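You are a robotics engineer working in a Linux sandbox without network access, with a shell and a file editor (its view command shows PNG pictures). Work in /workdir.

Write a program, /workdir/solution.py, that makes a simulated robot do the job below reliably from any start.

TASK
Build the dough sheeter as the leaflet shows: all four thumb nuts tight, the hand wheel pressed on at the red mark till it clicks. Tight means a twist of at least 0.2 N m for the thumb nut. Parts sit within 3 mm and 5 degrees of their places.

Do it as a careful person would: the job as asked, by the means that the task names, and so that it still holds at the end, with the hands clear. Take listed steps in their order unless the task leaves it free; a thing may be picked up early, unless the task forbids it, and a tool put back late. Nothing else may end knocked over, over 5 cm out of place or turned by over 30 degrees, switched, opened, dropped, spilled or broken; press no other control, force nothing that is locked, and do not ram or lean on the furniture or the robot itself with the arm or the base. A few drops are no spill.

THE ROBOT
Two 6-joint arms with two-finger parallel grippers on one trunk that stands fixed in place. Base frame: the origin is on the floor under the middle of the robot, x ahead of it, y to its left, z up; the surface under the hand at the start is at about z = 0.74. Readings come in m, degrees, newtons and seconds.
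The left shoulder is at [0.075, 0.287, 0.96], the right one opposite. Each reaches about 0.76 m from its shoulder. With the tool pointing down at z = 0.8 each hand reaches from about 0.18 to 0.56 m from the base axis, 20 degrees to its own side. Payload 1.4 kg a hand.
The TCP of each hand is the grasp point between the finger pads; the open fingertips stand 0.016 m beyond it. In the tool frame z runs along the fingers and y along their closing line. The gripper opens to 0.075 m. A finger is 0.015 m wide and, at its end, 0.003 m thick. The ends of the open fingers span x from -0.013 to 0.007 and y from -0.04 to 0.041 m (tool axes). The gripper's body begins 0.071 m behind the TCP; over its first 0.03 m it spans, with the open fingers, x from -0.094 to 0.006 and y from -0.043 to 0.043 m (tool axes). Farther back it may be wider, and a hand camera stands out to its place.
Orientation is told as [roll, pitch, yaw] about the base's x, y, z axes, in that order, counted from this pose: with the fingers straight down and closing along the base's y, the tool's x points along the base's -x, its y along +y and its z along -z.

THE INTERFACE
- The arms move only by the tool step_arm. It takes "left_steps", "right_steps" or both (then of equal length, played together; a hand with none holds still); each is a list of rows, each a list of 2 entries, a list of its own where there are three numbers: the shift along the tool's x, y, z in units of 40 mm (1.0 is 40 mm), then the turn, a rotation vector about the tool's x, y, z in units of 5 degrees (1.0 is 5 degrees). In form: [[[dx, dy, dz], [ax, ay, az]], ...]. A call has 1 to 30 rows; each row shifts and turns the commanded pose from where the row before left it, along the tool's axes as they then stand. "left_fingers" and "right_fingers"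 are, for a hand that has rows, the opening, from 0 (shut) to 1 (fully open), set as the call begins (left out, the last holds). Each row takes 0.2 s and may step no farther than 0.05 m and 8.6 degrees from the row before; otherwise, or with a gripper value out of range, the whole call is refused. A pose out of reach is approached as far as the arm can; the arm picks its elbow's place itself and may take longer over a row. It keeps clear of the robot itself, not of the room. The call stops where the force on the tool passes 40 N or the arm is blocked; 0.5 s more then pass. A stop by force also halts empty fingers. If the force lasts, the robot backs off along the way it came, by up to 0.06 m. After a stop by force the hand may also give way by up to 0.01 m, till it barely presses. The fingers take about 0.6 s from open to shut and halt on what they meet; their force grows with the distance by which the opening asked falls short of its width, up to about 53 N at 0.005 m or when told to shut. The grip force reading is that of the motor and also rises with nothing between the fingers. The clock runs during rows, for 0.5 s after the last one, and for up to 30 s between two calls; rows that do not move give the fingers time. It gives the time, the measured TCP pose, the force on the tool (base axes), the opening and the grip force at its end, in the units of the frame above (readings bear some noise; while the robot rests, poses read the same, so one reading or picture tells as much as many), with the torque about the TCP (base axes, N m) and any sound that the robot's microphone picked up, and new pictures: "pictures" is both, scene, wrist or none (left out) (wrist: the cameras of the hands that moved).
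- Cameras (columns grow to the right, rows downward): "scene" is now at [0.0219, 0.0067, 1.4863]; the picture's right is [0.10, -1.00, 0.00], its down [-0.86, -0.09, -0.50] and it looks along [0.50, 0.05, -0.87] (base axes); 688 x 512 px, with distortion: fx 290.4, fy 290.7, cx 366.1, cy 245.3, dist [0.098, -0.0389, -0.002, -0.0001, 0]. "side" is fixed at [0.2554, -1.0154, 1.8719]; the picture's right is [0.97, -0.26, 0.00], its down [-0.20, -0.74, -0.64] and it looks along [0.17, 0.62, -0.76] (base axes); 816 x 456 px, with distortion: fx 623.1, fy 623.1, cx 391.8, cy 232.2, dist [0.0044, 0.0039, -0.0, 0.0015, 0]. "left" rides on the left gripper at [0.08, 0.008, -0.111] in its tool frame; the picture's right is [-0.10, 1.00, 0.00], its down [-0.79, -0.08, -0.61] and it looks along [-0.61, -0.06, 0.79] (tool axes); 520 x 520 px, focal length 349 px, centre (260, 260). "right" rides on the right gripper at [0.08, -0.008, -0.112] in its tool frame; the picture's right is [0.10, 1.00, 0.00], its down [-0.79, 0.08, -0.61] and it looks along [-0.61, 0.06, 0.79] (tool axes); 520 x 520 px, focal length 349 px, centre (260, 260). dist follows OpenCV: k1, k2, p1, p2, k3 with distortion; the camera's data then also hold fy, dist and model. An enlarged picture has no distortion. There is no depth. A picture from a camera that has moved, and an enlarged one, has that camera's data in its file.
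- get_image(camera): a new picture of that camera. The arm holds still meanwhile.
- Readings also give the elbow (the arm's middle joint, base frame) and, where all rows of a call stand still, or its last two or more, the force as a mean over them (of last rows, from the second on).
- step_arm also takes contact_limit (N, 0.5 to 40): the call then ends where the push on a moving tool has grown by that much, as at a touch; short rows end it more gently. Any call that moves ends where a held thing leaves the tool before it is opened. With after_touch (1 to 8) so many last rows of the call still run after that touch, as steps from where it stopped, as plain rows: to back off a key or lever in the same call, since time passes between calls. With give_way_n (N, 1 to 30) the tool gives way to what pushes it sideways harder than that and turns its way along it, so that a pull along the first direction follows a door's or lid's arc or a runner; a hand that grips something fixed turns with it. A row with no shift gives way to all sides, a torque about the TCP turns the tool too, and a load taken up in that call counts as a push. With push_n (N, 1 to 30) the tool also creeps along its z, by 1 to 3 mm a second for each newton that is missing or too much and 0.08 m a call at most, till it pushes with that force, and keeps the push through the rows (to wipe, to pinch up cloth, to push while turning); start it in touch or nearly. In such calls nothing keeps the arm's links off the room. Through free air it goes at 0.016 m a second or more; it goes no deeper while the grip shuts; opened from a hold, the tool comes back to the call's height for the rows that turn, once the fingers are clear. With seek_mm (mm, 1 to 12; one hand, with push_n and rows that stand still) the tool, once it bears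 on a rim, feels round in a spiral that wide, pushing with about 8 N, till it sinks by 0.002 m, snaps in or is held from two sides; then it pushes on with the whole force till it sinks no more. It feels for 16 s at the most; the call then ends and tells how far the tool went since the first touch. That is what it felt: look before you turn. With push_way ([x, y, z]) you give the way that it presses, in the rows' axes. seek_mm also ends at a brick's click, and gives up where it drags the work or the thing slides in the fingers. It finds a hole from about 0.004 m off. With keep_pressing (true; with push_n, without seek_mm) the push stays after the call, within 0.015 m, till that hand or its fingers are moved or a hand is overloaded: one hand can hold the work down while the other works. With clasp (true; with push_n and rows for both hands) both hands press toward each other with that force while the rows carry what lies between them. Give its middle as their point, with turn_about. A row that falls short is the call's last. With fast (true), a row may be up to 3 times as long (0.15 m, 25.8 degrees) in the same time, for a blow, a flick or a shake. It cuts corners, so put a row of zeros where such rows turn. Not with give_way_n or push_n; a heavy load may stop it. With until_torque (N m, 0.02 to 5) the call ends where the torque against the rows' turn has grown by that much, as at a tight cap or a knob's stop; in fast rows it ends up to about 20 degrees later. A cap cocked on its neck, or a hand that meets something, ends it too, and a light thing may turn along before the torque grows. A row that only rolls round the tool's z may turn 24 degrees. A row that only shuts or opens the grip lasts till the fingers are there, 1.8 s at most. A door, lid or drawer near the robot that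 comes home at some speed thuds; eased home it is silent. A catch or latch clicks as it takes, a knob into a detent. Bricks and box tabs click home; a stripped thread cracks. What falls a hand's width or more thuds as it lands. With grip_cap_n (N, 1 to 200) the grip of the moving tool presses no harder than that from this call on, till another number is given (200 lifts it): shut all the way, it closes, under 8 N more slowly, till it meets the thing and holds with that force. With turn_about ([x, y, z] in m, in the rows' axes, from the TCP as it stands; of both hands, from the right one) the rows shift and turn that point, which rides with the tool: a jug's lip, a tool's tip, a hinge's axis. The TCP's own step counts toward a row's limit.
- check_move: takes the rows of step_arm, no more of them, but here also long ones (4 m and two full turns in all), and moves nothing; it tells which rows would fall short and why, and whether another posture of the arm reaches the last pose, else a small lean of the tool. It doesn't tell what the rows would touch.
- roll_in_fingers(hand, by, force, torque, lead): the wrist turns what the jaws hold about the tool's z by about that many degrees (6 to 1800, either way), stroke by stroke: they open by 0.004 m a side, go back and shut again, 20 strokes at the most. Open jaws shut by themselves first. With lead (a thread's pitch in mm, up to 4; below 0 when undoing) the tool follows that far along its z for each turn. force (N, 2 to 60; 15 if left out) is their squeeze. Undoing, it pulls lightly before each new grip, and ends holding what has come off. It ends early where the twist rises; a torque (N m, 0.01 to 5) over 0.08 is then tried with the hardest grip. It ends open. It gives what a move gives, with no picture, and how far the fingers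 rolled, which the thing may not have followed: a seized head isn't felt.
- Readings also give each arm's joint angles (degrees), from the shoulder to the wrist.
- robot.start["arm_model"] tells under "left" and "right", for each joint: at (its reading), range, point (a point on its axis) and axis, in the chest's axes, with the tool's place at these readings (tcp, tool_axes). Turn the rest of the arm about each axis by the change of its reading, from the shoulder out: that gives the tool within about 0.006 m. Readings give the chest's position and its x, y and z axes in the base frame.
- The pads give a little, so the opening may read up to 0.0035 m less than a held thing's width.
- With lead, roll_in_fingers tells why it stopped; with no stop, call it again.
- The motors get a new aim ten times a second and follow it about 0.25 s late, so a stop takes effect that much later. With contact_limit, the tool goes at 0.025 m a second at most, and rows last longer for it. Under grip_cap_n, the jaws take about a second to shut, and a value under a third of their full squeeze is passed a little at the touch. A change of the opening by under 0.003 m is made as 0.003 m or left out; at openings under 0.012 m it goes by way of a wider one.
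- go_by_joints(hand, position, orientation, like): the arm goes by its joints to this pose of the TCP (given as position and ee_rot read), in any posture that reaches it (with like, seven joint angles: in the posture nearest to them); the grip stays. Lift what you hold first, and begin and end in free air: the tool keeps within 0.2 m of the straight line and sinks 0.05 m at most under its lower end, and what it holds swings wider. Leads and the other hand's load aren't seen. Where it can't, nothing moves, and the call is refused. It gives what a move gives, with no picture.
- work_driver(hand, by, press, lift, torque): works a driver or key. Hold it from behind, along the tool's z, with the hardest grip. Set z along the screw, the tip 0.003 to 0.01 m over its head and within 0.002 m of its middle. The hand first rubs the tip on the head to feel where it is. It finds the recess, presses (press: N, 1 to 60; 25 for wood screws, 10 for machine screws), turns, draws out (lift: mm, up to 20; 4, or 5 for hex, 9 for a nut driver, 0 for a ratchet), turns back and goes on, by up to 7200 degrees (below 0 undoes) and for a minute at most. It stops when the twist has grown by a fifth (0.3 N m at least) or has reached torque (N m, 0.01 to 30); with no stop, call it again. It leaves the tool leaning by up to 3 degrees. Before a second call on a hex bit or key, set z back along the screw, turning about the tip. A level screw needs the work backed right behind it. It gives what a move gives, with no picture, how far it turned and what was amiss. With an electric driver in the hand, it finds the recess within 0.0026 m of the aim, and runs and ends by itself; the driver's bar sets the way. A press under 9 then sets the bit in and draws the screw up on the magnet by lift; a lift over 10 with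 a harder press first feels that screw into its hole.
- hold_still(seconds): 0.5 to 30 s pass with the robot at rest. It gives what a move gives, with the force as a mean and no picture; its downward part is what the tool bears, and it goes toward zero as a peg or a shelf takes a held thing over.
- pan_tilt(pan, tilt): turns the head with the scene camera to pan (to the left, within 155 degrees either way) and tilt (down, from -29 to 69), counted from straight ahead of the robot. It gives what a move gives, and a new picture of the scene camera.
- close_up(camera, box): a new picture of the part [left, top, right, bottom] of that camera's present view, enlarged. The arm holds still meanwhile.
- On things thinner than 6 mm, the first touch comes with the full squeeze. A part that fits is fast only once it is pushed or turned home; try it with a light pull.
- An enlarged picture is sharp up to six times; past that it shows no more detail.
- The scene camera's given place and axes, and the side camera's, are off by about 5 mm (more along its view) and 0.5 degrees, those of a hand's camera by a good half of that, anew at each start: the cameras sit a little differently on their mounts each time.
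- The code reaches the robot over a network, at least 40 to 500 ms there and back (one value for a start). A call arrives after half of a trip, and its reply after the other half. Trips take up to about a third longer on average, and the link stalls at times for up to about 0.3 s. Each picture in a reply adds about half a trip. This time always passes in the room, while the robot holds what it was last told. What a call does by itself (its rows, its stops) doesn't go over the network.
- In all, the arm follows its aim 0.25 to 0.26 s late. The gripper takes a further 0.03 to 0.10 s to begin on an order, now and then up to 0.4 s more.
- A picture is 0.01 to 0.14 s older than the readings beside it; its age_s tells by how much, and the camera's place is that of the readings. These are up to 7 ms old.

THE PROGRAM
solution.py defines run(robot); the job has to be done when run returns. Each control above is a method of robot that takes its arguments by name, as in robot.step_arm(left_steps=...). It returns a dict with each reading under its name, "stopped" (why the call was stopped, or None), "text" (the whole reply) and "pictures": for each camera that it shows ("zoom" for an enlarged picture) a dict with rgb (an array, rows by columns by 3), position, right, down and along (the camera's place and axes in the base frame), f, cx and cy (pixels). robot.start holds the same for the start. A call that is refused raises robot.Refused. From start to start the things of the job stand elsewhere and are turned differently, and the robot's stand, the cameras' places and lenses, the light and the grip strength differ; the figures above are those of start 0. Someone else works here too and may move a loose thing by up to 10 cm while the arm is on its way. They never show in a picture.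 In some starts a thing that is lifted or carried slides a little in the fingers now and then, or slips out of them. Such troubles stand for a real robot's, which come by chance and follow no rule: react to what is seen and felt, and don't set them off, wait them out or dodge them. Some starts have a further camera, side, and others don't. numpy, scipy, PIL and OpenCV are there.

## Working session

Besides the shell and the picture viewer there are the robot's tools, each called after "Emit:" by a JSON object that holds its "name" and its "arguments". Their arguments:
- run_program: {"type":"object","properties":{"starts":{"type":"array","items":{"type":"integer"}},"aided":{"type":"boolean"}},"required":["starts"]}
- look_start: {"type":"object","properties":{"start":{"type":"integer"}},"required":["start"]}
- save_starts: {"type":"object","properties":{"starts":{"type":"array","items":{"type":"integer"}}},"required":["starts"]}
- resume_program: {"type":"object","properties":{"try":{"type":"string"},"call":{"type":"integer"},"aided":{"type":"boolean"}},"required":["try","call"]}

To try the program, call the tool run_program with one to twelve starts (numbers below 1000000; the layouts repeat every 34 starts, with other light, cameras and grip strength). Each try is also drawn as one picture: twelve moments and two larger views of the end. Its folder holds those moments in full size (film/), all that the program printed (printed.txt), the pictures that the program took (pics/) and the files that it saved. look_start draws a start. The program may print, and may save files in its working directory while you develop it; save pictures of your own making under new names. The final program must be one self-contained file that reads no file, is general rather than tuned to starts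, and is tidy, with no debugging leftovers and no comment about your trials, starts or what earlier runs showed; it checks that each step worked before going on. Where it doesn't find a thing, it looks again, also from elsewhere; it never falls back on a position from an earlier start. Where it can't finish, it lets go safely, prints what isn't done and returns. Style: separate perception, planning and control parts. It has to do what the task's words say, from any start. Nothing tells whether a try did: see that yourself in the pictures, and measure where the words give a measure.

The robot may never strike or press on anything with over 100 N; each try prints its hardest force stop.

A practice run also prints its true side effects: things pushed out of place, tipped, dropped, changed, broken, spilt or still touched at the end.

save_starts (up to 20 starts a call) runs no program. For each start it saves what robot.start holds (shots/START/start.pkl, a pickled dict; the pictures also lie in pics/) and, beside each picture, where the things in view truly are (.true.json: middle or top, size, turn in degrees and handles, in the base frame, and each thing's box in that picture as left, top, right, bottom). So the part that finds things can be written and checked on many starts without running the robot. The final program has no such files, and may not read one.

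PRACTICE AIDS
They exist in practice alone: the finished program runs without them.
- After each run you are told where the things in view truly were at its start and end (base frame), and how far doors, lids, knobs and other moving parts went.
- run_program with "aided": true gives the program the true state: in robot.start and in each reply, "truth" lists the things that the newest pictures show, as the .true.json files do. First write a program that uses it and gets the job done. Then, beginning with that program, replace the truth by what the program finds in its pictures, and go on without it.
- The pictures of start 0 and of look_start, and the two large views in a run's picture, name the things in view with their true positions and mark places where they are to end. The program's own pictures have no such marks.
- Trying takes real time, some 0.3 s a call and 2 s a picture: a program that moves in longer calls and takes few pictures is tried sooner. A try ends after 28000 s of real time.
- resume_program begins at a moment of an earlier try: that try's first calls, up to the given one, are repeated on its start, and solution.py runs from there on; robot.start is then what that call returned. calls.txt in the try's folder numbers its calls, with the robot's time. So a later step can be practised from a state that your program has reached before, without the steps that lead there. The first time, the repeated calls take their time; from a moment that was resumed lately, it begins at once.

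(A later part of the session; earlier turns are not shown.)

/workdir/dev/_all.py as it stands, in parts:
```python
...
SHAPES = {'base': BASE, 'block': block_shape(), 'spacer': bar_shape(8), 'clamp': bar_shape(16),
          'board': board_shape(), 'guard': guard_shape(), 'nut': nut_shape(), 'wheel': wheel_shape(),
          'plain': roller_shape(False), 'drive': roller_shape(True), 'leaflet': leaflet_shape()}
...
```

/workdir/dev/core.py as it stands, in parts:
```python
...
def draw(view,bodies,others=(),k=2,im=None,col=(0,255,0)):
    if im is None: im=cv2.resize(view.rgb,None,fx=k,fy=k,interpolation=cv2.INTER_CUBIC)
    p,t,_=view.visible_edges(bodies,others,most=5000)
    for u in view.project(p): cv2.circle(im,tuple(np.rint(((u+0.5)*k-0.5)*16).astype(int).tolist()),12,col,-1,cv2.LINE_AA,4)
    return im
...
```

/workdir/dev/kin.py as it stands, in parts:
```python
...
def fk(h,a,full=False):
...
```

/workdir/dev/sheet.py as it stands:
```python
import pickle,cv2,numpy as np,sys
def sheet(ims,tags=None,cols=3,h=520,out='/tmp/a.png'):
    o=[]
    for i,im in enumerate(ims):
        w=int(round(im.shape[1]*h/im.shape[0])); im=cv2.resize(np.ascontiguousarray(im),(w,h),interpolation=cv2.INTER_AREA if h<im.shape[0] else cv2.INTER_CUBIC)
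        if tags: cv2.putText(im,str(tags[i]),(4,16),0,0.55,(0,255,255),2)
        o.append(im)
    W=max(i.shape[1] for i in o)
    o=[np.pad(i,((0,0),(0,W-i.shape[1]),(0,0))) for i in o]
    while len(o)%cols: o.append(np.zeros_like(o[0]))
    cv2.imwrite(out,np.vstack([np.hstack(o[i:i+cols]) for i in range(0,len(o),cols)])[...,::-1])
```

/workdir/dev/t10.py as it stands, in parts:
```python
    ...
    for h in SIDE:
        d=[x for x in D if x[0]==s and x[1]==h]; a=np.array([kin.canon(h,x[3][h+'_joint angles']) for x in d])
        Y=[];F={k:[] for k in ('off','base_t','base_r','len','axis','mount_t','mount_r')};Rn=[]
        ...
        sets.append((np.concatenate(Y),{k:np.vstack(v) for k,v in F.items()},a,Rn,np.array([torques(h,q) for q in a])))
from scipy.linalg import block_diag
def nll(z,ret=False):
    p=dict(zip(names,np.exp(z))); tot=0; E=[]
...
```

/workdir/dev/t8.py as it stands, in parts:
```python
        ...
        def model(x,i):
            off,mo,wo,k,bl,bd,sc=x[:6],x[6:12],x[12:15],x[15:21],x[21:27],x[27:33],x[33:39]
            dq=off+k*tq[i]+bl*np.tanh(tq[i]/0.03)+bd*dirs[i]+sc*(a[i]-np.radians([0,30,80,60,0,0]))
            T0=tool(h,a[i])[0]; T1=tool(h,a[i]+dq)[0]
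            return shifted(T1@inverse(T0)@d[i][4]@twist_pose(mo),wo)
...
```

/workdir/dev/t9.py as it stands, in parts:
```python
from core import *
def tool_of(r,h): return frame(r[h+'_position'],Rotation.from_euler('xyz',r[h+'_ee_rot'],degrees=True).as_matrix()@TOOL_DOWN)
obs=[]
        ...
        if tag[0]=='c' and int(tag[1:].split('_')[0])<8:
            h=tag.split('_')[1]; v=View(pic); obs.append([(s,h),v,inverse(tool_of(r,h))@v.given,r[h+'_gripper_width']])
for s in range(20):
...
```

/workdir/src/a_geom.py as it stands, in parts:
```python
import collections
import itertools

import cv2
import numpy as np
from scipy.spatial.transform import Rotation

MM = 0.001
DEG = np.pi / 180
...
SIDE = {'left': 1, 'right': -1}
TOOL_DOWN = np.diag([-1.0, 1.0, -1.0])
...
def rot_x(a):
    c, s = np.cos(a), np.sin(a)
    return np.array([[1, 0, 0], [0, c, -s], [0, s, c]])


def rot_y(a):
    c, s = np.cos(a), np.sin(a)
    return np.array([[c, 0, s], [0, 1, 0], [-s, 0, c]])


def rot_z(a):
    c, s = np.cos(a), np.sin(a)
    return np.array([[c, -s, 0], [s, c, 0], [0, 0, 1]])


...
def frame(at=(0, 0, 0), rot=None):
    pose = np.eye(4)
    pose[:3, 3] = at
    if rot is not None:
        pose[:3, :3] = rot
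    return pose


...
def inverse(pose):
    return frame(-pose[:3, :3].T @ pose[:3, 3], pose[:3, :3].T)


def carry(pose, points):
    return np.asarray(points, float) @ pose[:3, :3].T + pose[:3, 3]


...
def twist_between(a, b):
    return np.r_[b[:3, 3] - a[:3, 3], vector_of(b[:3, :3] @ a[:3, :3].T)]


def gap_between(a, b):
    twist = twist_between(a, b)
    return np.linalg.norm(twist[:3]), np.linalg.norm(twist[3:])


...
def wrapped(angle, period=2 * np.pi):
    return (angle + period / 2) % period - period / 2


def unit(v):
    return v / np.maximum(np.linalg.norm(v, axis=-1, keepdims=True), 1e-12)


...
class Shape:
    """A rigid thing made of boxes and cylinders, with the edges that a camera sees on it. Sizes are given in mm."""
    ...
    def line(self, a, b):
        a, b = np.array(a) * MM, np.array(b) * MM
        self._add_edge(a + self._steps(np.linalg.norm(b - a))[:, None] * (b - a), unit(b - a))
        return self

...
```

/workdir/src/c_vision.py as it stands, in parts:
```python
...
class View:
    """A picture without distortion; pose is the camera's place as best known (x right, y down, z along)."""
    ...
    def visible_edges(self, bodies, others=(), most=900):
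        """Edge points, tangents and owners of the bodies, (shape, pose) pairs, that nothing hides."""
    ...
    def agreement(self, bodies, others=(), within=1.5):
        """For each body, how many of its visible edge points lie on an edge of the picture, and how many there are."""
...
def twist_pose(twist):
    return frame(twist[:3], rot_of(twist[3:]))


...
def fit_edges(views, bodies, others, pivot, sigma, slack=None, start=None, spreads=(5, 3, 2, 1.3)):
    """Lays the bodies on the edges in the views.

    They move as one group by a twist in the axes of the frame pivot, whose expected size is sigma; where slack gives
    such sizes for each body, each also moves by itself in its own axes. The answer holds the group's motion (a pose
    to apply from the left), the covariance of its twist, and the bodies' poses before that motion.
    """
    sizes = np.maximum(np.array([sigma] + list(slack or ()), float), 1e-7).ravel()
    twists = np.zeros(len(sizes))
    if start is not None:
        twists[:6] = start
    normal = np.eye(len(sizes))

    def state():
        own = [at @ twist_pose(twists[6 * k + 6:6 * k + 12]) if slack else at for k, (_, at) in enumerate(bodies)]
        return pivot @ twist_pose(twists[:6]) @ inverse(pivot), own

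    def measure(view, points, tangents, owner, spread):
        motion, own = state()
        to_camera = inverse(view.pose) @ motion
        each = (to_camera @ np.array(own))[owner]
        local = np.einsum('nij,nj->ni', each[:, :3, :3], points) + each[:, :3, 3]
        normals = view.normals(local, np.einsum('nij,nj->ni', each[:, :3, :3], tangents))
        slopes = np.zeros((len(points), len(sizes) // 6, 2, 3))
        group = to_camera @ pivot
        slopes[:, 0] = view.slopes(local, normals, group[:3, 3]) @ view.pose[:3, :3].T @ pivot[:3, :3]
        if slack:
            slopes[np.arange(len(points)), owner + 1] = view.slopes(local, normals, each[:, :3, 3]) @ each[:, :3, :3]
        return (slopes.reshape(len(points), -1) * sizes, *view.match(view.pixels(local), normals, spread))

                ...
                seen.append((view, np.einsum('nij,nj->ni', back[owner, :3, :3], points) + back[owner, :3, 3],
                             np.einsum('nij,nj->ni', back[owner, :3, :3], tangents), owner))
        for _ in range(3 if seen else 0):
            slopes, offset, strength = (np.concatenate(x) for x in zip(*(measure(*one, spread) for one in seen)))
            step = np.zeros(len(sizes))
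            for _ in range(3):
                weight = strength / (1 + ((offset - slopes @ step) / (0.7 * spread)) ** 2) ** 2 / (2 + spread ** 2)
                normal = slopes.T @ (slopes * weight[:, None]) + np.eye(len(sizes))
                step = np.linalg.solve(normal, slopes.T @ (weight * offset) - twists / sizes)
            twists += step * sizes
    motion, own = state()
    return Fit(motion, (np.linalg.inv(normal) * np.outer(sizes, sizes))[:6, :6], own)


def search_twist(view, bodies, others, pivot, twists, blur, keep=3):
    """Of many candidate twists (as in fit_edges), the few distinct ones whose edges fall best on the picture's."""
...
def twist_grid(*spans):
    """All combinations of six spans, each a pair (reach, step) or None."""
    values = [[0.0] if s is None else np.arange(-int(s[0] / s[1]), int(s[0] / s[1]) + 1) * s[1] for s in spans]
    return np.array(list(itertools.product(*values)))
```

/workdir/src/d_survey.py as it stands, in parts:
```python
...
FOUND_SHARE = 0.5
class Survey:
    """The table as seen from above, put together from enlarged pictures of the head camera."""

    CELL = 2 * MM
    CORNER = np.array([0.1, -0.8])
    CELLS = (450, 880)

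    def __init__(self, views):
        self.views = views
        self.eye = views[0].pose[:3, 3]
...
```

```bash
cd /workdir/src; git init -q /workdir 2>/dev/null; mv c_vision.py d_vision.py; mv d_survey.py e_survey.py
cat > c_robot.py <<'E'


# ======================================================================================
# The robot: arm kinematics and the shape of a hand
# ======================================================================================

JOINT_LOW = np.array([-148, -88, 2, -88, -88, -118]) * DEG
JOINT_HIGH = np.array([148, 118, 175, 88, 88, 118]) * DEG
UPPER_ARM, FOREARM, WRIST_LINK = 0.264, np.array([-0.06, 0, 0.245]), 0.074
SHOULDER_OUT, WRIST_TO_TCP = 0.02, np.array([-0.044, 0, -0.1663])
FULL_OPENING = 0.075


def turns_about(axis, angles):
    c, s, i, j = np.cos(angles), np.sin(angles), (axis + 1) % 3, (axis + 2) % 3
    rot = np.zeros(np.shape(angles) + (3, 3))
    rot[..., axis, axis], rot[..., i, i], rot[..., j, j], rot[..., j, i], rot[..., i, j] = 1, c, c, s, -s
    return rot


def frames(at, rot):
    poses = np.zeros(np.broadcast_shapes(at.shape[:-1], rot.shape[:-2]) + (4, 4))
    poses[..., :3, :3], poses[..., :3, 3], poses[..., 3, 3] = rot, at, 1
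    return poses


def arm_root(hand):
    return np.array([0.06, 0.3 * SIDE[hand], 0.96])


def read_joints(hand, reading):
    a, s = reading[hand + '_joint angles'], -SIDE[hand]
    return np.array([s * a[0], a[1], a[3], a[4], s * (a[5] - 90), s * a[6]]) * DEG


def read_pose(hand, reading):
    roll, pitch, yaw = np.array(reading[hand + '_ee_rot']) * DEG
    return frame(reading[hand + '_position'], rot_z(yaw) @ rot_y(pitch) @ rot_x(roll) @ TOOL_DOWN)


Chain = collections.namedtuple('Chain', 'tool pivots axes')


def arm_chain(hand, q):
    """The tool's pose, and a point and the direction of each joint's axis, for one or many sets of joint angles."""
    swing = turns_about(2, q[..., 0])
    upper = swing @ turns_about(1, q[..., 1])
    fore = upper @ turns_about(1, q[..., 2])
    link = fore @ turns_about(1, q[..., 3] - np.pi)
    wrist = link @ turns_about(0, -q[..., 4])
    grip = wrist @ turns_about(2, -q[..., 5])
    shoulder = arm_root(hand) + SHOULDER_OUT * swing[..., 0]
    elbow = shoulder + UPPER_ARM * upper[..., 2]
    knuckle = elbow + fore @ FOREARM
    centre = knuckle - WRIST_LINK * link[..., 2]
    side = swing[..., 1]
    return Chain(frames(centre + grip @ WRIST_TO_TCP, grip @ TOOL_DOWN),
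                 np.stack([arm_root(hand) + 0 * shoulder, shoulder, elbow, knuckle, centre, centre], -2),
                 np.stack([swing[..., 2], side, side, side, -link[..., 0], -wrist[..., 2]], -2))


def arm_joints(hand, poses):
    """Joint angles for one or many tool poses, and how much farther (m) the arm could stretch there."""
    grip = poses[..., :3, :3] @ TOOL_DOWN
    centre = poses[..., :3, 3] - grip @ WRIST_TO_TCP - arm_root(hand)
    swing = np.arctan2(centre[..., 1], centre[..., 0])
    grip = turns_about(2, -swing) @ grip
    sideways, pitch = np.arcsin(np.clip(grip[..., 1, 2], -1, 1)), np.arctan2(grip[..., 0, 2], grip[..., 2, 2])
    grip = turns_about(0, sideways) @ turns_about(1, -pitch) @ grip
    out = np.hypot(centre[..., 0], centre[..., 1]) - SHOULDER_OUT + WRIST_LINK * np.sin(pitch)
    rise = centre[..., 2] + WRIST_LINK * np.cos(pitch)
    fore, span = np.linalg.norm(FOREARM), np.hypot(out, rise)
    bend = np.arccos(np.clip((span ** 2 - UPPER_ARM ** 2 - fore ** 2) / (2 * UPPER_ARM * fore), -1, 1))
    shoulder = np.arctan2(out, rise) - np.arctan2(fore * np.sin(bend), UPPER_ARM + fore * np.cos(bend))
    elbow = bend - np.arctan2(FOREARM[0], FOREARM[2])
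    roll = -np.arctan2(grip[..., 1, 0], grip[..., 0, 0])
    return np.stack([swing, shoulder, elbow, wrapped(pitch + np.pi - shoulder - elbow), sideways, roll], -1), UPPER_ARM + fore - span


def tool_turned(yaw=0.0, tilt=0.0, lean=0.0):
    """Fingers down and closing across yaw; tilt lowers the camera's side, lean tips the tool along its closing line."""
    return rot_z(yaw) @ rot_x(lean) @ rot_y(-tilt) @ TOOL_DOWN


# The finger on the tool's +y side with the grip shut (mm): its outer and its inner outline as the hand camera sees them.
FINGER_OUTER = [(7.7, 1.9, 14.5), (7.9, 3.6, 3.9), (7.6, 5.8, -7.4), (8, 6.7, -13.7), (8.3, 16.4, -37.3), (9.1, 22.7, -54.7)]
FINGER_INNER = [(7.9, 0.2, 15.9), (-4.1, 0.1, 15.8), (-8.2, 0.1, 11.4), (-17, 0, 0.9), (-27.3, 0.7, -10.8), (-39.2, 1.1, -27)]
FINGER_ROOT = [(-72, 1, -58), (9, 1, -70), (9, 27, -70), (9, 27, -58)]
FINGER_END = np.array([(8, 0, 16), (-4.5, 0, 16), (-17, 0, 1)]) * MM
SLIDE_EDGE = np.array([(8, -80, -56), (8, 80, -56)]) * MM


def both_fingers(points, opening):
    points = np.array(points) * MM + (0, opening / 2, 0)
    return [points, points * (1, -1, 1)]


def finger_outlines(opening):
    shape = Shape(2)
    for outline in both_fingers(FINGER_OUTER, opening) + both_fingers(FINGER_INNER, opening):
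        for a, b in zip(outline[:-1] / MM, outline[1:] / MM):
            shape.line(a, b)
    return shape


def span(a, b, step):
    return np.linspace(a, b, max(2, int(np.ceil(abs(b - a) / step)) + 1))


@functools.lru_cache(64)
def hand_points(hand, opening_mm):
    """Points all over the side of a hand that can meet something (tool frame); the fingers' ends come first."""
    points = []
    for z in (16, 11, 5, -2, -10, -18, -26, -34, -42, -50, -57):
        back = np.interp(z, (-57, -45, -27, 1, 16), (-88, -64, -41, -18, -5))
        thick = np.interp(z, (-57, -37, -14, 4, 16), (24, 17, 7.5, 4, 2.5))
        points += [(x, s * (opening_mm / 2 + y), z) for x in span(back, 8, 7) for y in span(0, thick, 9) for s in (-1, 1)]
    wide = max(45, opening_mm / 2 + 25)
    points += [(x, y, -57) for x in span(-94, 8, 9) for y in span(-wide, wide, 9)]
    for z in (-66, -75, -84, -93, -101):
        half = wide if z > -80 else 45
        points += [(x, y, z) for x in (-94, 8) for y in span(-half, half, 9)]
        points += [(x, y, z) for x in span(-94, 8, 9) for y in (-half, half)]
    points += [(-44 + 33 * np.cos(a), 33 * np.sin(a), z) for a in np.arange(12) * 30 * DEG for z in span(-112, -170, 15)]
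    y = 8 * SIDE[hand]
    points += [(x, y + s, -120 - (80 - x) * 0.15) for x in span(-10, 75, 8) for s in (-5, 5)]
    ball = unit(np.array([v for v in itertools.product((-2, -1, 0, 1, 2), repeat=3) if np.abs(v).max() == 2], float))
    return np.vstack([points, (84, y, -116) + 23 * ball]) * MM
E
python - <<'E'
s=open('/workdir/src/a_geom.py').read()
s=s.replace("import collections\n","import collections\nimport functools\n")
s=s.replace("from scipy.spatial.transform import Rotation","from scipy.linalg import block_diag\nfrom scipy.spatial.transform import Rotation")
s+='''
    @functools.cached_property
    def skin(self):
        """Points on the surface, close enough to each other to draw the shape into a height map."""
        def steps(a, b):
            return np.linspace(a, b, int(np.ceil((b - a) / (1.8 * MM))) + 1)

        def grid(*values):
            return np.stack(np.meshgrid(*values), -1).reshape(-1, len(values))

        def round_part(foot, radii, heights, axis):
            r, a, h = grid(radii, steps(0, 2 * np.pi * max(radii)) / max(radii), heights).T
            return foot + np.roll(np.column_stack([h, r * np.cos(a), r * np.sin(a)]), axis, 1)

        parts = []
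        for low, high in self.boxes:
            parts += [grid(*[(low[i], high[i]) if i == face else steps(low[i], high[i]) for i in range(3)]) for face in range(3)]
        for foot, radius, length, axis in self.cylinders:
            parts += [round_part(foot, [radius], steps(0, length), axis), round_part(foot, steps(0, radius), (0, length), axis)]
        for radius, half, z0, z1 in self.hoops:
            parts.append(round_part(0, steps(radius - half, radius + half), steps(z0, z1), 2))
        return np.vstack(parts).astype(np.float32)
'''
open('/workdir/src/a_geom.py','w').write(s)
s=open('/workdir/src/d_vision.py').read()
s=s.replace("""    They move as one group by a twist in the axes of the frame pivot, whose expected size is sigma; where slack gives
    such sizes for each body, each also moves by itself in its own axes. The answer holds the group's motion (a pose
    to apply from the left), the covariance of its twist, and the bodies' poses before that motion.
    \"\"\"
    sizes = np.maximum(np.array([sigma] + list(slack or ()), float), 1e-7).ravel()
""","""    They move as one group by a twist in the axes of the frame pivot, whose expected sizes (or covariance) sigma gives;
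    where slack gives such sizes for each body, each also moves by itself in its own axes. The answer holds the group's
    motion (a pose to apply from the left), the covariance of its twist, and the bodies' poses before that motion.
    \"\"\"
    sizes = block_diag(*(np.linalg.cholesky(s) if np.ndim(s) == 2 else np.diag(np.maximum(s, 1e-7))
                         for s in [sigma] + list(slack or ())))
""")
s=s.replace("slopes.reshape(len(points), -1) * sizes","slopes.reshape(len(points), -1) @ sizes")
s=s.replace("slopes.T @ (weight * offset) - twists / sizes)","slopes.T @ (weight * offset) - np.linalg.solve(sizes, twists))")
s=s.replace("twists += step * sizes","twists += sizes @ step")
s=s.replace("(np.linalg.inv(normal) * np.outer(sizes, sizes))[:6, :6]","(sizes @ np.linalg.solve(normal, sizes.T))[:6, :6]")
open('/workdir/src/d_vision.py','w').write(s)
E
cat > f_track.py <<'E'


# ======================================================================================
# Perception: keeping track of the hands and the parts
# ======================================================================================

class ArmModel:
    """Where a tool truly is for given readings: a Kalman filter over the arm's errors, fed by the hand camera.

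    The errors are: joint offsets (6), joint play (6), shift (3) and tilt (2) of the arm's root, twist of the tool (6).
    """

    PLAY = np.array([0.002, 0.002, 0.002, 0.003, 0.003, 0.005])
    SIZES = np.r_[[0.022] * 6, PLAY, [0.006] * 3, [0.013] * 2, [0.0005] * 3, [0.003] * 3]

    def __init__(self, hand):
        self.hand = hand
        self.errors, self.covariance = np.zeros(len(self.SIZES)), np.diag(self.SIZES ** 2)

    @property
    def offsets(self):
        return self.errors[:6] + self.errors[6:12]

    @property
    def root(self):
        at = frame(arm_root(self.hand))
        return at @ twist_pose(np.r_[self.errors[12:17], 0]) @ inverse(at)

    def chain(self, q):
        chain, root = arm_chain(self.hand, q + self.offsets), self.root
        return Chain(root @ chain.tool @ twist_pose(self.errors[17:]), carry(root, chain.pivots), chain.axes @ root[:3, :3].T)

    def true_pose(self, q, read):
        return self.chain(q).tool @ inverse(arm_chain(self.hand, q).tool) @ read

    def joints_for(self, poses):
        """Joint readings for true tool poses, and the room that is left there: 0 at a limit, 1 or more at ease."""
        q, stretch = arm_joints(self.hand, inverse(self.root) @ poses @ inverse(twist_pose(self.errors[17:])))
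        q = q - self.offsets
        return q, np.minimum(np.minimum(q - JOINT_LOW, JOINT_HIGH - q).min(-1) / (15 * DEG), (stretch - MM) / (25 * MM))

    def slopes(self, q, point):
        """How a frame at point that rides with the tool moves with each of the errors."""
        def turning(axes, about):
            return np.hstack([np.cross(axes, point - about), axes])

        chain = self.chain(q)
        joints, tool = turning(chain.axes, chain.pivots), chain.tool[:3, :3].T
        return np.vstack([joints, joints, np.eye(6)[:3], turning(np.eye(3)[:2], chain.pivots[0]),
                          np.hstack([tool, 0 * tool]), turning(tool, chain.tool[:3, 3])]).T

    def doubt(self, q, point):
        slopes = self.slopes(q, point)
        return slopes @ self.covariance @ slopes.T + np.diag(np.r_[[0.2 * MM] * 3, [0.04 * DEG] * 3] ** 2)

    def travel(self, angles):
        """The play of a joint is forgotten as that joint moves."""
        keep = np.ones(len(self.SIZES))
        keep[6:12] = np.exp(-np.abs(angles) / (25 * DEG) - 0.01)
        self.errors *= keep
        self.covariance = self.covariance * np.outer(keep, keep) + np.diag((1 - keep ** 2) * self.SIZES ** 2)

    def loosen(self, by):
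        """Admits that the arm may be bent by that many times its usual play."""
        self.covariance[6:12, 6:12] += np.diag((by * self.PLAY) ** 2)

    def learn(self, q, expected, seen, covariance):
        before = self.doubt(q, expected[:3, 3])
        gain = self.covariance @ self.slopes(q, expected[:3, 3]).T @ np.linalg.inv(before)
        self.errors += gain @ twist_between(expected, seen)
        self.covariance -= gain @ (before - covariance) @ gain.T


class Part:
    def __init__(self, kind, pose):
        self.kind, self.shape, self.pose = kind, SHAPES[kind], pose
        self.state = 'loose'  # or 'held', 'mounted', 'lost'

    @property
    def body(self):
        return self.shape, self.pose

    @property
    def at(self):
        return self.pose[:3, 3]


class World:
    """All that stands on the table, as last seen."""

    def __init__(self, outline):
        self.outline, self.parts = outline, []

    def add(self, kind, pose):
        self.parts.append(Part(kind, pose))
        return self.parts[-1]

    def of_kind(self, kind, state=None):
        return [part for part in self.parts if part.kind == kind and state in (None, part.state)]

    @property
    def base(self):
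        return self.of_kind('base')[0]

    def standing(self, but=None):
        return [part for part in self.parts if part.state in ('loose', 'mounted') and part is not but]

    def move_base(self, pose):
        motion = pose @ inverse(self.base.pose)
        for part in self.parts:
            if part.state == 'mounted':
                part.pose = motion @ part.pose


class HandEye:
    """A hand camera: from its pictures come its own true place, that of the part in the hand and those of the others."""

    SLACK = {'loose': (0.7 * MM, 0.7 * MM, 0.1 * MM, 0, 0, 0.5 * DEG), 'mounted': (0.3 * MM, 0.3 * MM, 0.2 * MM, 0, 0, 0.2 * DEG)}
    FOCUS = (5 * MM, 5 * MM, 0.2 * MM, 0, 0, 5 * DEG)

    def __init__(self, hand, model, start):
        self.hand, self.model = hand, model
        self.told = inverse(read_pose(hand, start)) @ View(start['pictures'][hand]).given
        self.mount = self.told

    def view(self, reading):
        view = View(reading['pictures'][self.hand])
        view.joints, view.opening = read_joints(self.hand, reading), reading[self.hand + '_gripper_width']
        view.pose = self.model.true_pose(view.joints, view.given @ inverse(self.told)) @ self.mount
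        return view

    def calibrate(self, readings):
        """Finds how the camera sits on its mount from the outlines of the open fingers."""
        views = [self.view(reading) for reading in readings]
        for view in views:
            view.pose = self.told
        fingers = [(finger_outlines(views[0].opening), np.eye(4))]
        starts = search_twist(views[0], fingers, (), self.told, twist_grid(*[(5 * MM, MM)] * 2, (9 * MM, 1.5 * MM), *[None] * 3), 2)
        fits = [fit_edges(views, fingers, (), self.told, (0.002, 0.002, 0.004, 0.004, 0.004, 0.004), start=start) for start in starts]
        best = max(fits, key=lambda fit: sum(view.share([(fingers[0][0], fit.motion)]) for view in views))
        self.mount = inverse(best.motion) @ self.told

    def hide_hand(self, view):
        def pixels(points):
            return np.rint(view.pixels(carry(inverse(self.mount), points))).astype(np.int32)

        mask = np.zeros(view.blind.shape, np.uint8)
        edge = pixels(SLIDE_EDGE)
        shapes = [pixels(finger) for finger in both_fingers(FINGER_OUTER[::-1] + FINGER_INNER + FINGER_ROOT, view.opening)]
        for shape in shapes + [np.vstack([edge, edge[::-1] + (0, 400)]).astype(np.int32)]:
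            cv2.fillPoly(mask, [shape], 1)
        view.blind = cv2.dilate(mask, np.ones((7, 7))) > 0

    def locate(self, view, parts, others, focus=None):
        """Finds the camera's place among the parts, and with it the place of the part in focus; tells if that worked."""
        expected, pivot = view.pose, frame(view.pose[:3, 3])
        doubt = self.model.doubt(view.joints, pivot[:3, 3])
        counts = np.bincount(view.visible_edges([p.body for p in parts], others, 1500)[2], minlength=len(parts))
        parts = [part for part, count in zip(parts, counts) if count >= 10]
        if not parts:
            return False
        bodies = [part.body for part in parts]
        slack = [self.FOCUS if part is focus else np.zeros(6) if part.kind == 'base' else self.SLACK[part.state] for part in parts]
        blur = np.sqrt(np.trace(doubt[3:, 3:]))
        starts = [None]
        if blur > 0.9 * DEG:
            reach = min(3.5 * blur, 9 * DEG)
            starts = search_twist(view, bodies, others, pivot, twist_grid(*[None] * 3, *[(reach, 0.9 * DEG)] * 3), 4)
        results = []
        for start in starts:
            fit = fit_edges([view], bodies, others, pivot, doubt, slack, start, (4, 2, 1.3) if start is None else (8, 5, 3, 1.5))
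            hits, counts = view.agreement([(shape, fit.motion @ at) for (shape, _), at in zip(bodies, fit.poses)], others)
            results.append((hits.sum() / (counts.sum() + 10), fit, hits / (counts + 2), counts))
        share, fit, shares, counts = max(results, key=lambda result: result[0])
        view.shares = {part: s for part, s, count in zip(parts, shares, counts) if count >= 15}
        if share < 0.45:
            return False
        view.pose = inverse(fit.motion) @ expected
        self.model.learn(view.joints, expected, view.pose, fit.covariance)
        if view.shares.get(focus, 0) > FOUND_SHARE:
            focus.pose = fit.poses[parts.index(focus)]
        return True

    def weigh_grip(self, view, part, grip, others, sigma):
        """The pose of a held part in the tool's frame, starting from grip, and how well the picture bears it out."""
        tool = view.pose @ inverse(self.mount)
        bodies, pivot = [(part.shape, tool @ grip)], tool @ frame((0, 0, 6 * MM))
        twists = twist_grid((2 * sigma[0], 1.5 * MM), None, (2 * sigma[2], 1.5 * MM), None, (2 * sigma[4], 1.5 * DEG), None)
        results = []
        for start in [None] + (search_twist(view, bodies, (), pivot, twists, 2, keep=2) if len(twists) > 1 else []):
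            pose = fit_edges([view], bodies, others, pivot, sigma, start=start, spreads=(4, 2, 1.3)).motion @ tool @ grip
            results.append((view.share([(part.shape, pose)], others), inverse(tool) @ pose))
            if results[0][0] > 0.75:
                break
        return max(results, key=lambda result: result[0])
E
cd ../dev; python - <<'E'
from core import *
import kin
rng=np.random.default_rng(0)
q=rng.uniform(-1,1,(5,6))+[0,.5,1.4,0,0,0]
for h in SIDE:
    c=arm_chain(h,q); print(abs(c.tool[2][:3,3]-kin.fk(h,q[2])[0]).max(),abs(arm_joints(h,c.tool)[0]-q).max(1))
print(len(hand_points('left',40)),{k:len(s.skin) for k,s in SHAPES.items()})
W=pickle.load(open('/tmp/worlds.pkl','rb')); ims=[]
for s in (12,14):
    L=pickle.load(open(f'/workdir/runs/007_start{s}/log.pkl','rb')); st=pickle.load(open(f'/workdir/shots/{s}/start.pkl','rb'))
    w=World(None); [w.add(k,p) for k,p in W[s]]
    for h in SIDE:
        m=ArmModel(h); e=HandEye(h,m,st); R=[dict(r,pictures={h:p}) for t,p,r in L if t.endswith(h)]
        t0=time.time(); e.calibrate(R[0:5:4]); print(s,h,'mount',twist_between(np.eye(4),inverse(e.told)@e.mount)*[1e3,1e3,1e3,57,57,57],time.time()-t0)
        q0=None; o=[]
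        for r in R:
            t0=time.time(); q=read_joints(h,r)
            if q0 is not None: m.travel(q-q0)
            q0=q; v=e.view(r); e.hide_hand(v); p0=v.pose; ok=e.locate(v,w.standing(),[]); d=gap_between(p0@inverse(e.mount),v.pose@inverse(e.mount))
            o.append('%d %.1f/%.1f (%.1fs)'%(ok,d[0]*1e3,d[1]/DEG,time.time()-t0))
        print(' | '.join(o)); im=draw(v,[p.body for p in w.standing()],k=1); im[v.blind]//=2; ims.append(im)
sheet(ims,None,4,450)
E
```

```text
0.0 [0. 0. 0. 0. 0.]
0.0 [0. 0. 0. 0. 0.]
1127 {'base': 46078, 'block': 6962, 'spacer': 2112, 'clamp': 2600, 'board': 10024, 'guard': 16786, 'nut': 1296, 'wheel': 11669, 'plain': 10544, 'drive': 11896, 'leaflet': 80902}
12 left mount [ 1.3788 -0.7632 -5.539  -0.0128  0.0671  0.0953] 0.17697954177856445
1 3.3/2.9 (1.5s) | 1 6.3/0.6 (0.4s) | 1 1.5/0.4 (0.1s) | 1 3.0/0.4 (0.1s) | 1 0.8/0.1 (0.1s) | 1 0.8/0.2 (0.1s) | 1 0.8/0.1 (0.1s) | 1 1.2/0.2 (0.1s) | 1 0.6/0.2 (0.1s) | 1 0.8/0.2 (0.1s) | 1 1.6/0.4 (0.1s) | 1 1.2/0.2 (0.1s) | 1 1.2/0.3 (0.1s) | 1 1.0/0.2 (0.1s)
12 right mount [-0.108   1.6207  4.5686 -0.1456 -0.0442 -0.0945] 0.15115642547607422
1 6.2/1.5 (1.9s) | 1 2.4/0.1 (0.1s) | 1 0.9/0.6 (0.1s) | 1 1.9/0.5 (0.1s) | 1 1.1/0.3 (0.1s) | 1 1.4/0.2 (0.0s) | 1 1.0/0.1 (0.1s) | 1 1.6/0.1 (0.1s) | 1 0.8/0.1 (0.1s) | 1 2.2/0.3 (0.1s) | 1 0.8/0.2 (0.1s) | 1 0.8/0.1 (0.0s) | 1 1.0/0.1 (0.1s) | 1 0.7/0.1 (0.0s)
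14 left mount [ 0.6383  0.5384 -0.6907 -0.001   0.0658  0.0261] 0.1472766399383545
1 2.9/1.6 (1.8s) | 1 1.5/0.4 (0.2s) | 1 0.6/0.1 (0.3s) | 1 4.6/1.1 (0.3s) | 1 3.3/0.4 (0.3s) | 1 1.6/0.2 (0.2s) | 1 0.4/0.1 (0.1s) | 1 0.7/0.4 (0.1s) | 1 0.4/0.2 (0.1s) | 1 0.6/0.2 (0.1s) | 1 0.7/0.1 (0.1s) | 1 0.4/0.1 (0.1s) | 1 0.8/0.2 (0.1s) | 1 1.0/0.2 (0.1s)
14 right mount [-0.4781 -1.1754 -1.648   0.0725 -0.0559 -0.0422] 0.15143513679504395
1 4.6/2.0 (1.9s) | 1 1.8/0.2 (0.1s) | 1 1.1/0.3 (0.1s) | 1 1.3/0.2 (0.1s) | 0 0.0/0.0 (0.0s) | 1 1.3/0.3 (0.1s) | 1 0.2/0.0 (0.0s) | 1 0.7/0.1 (0.0s) | 1 1.6/0.2 (0.1s) | 1 0.7/0.1 (0.1s) | 1 1.1/0.2 (0.1s) | 1 2.3/0.6 (0.1s) | 1 1.7/0.3 (0.0s) | 1 1.3/0.2 (0.1s)
```

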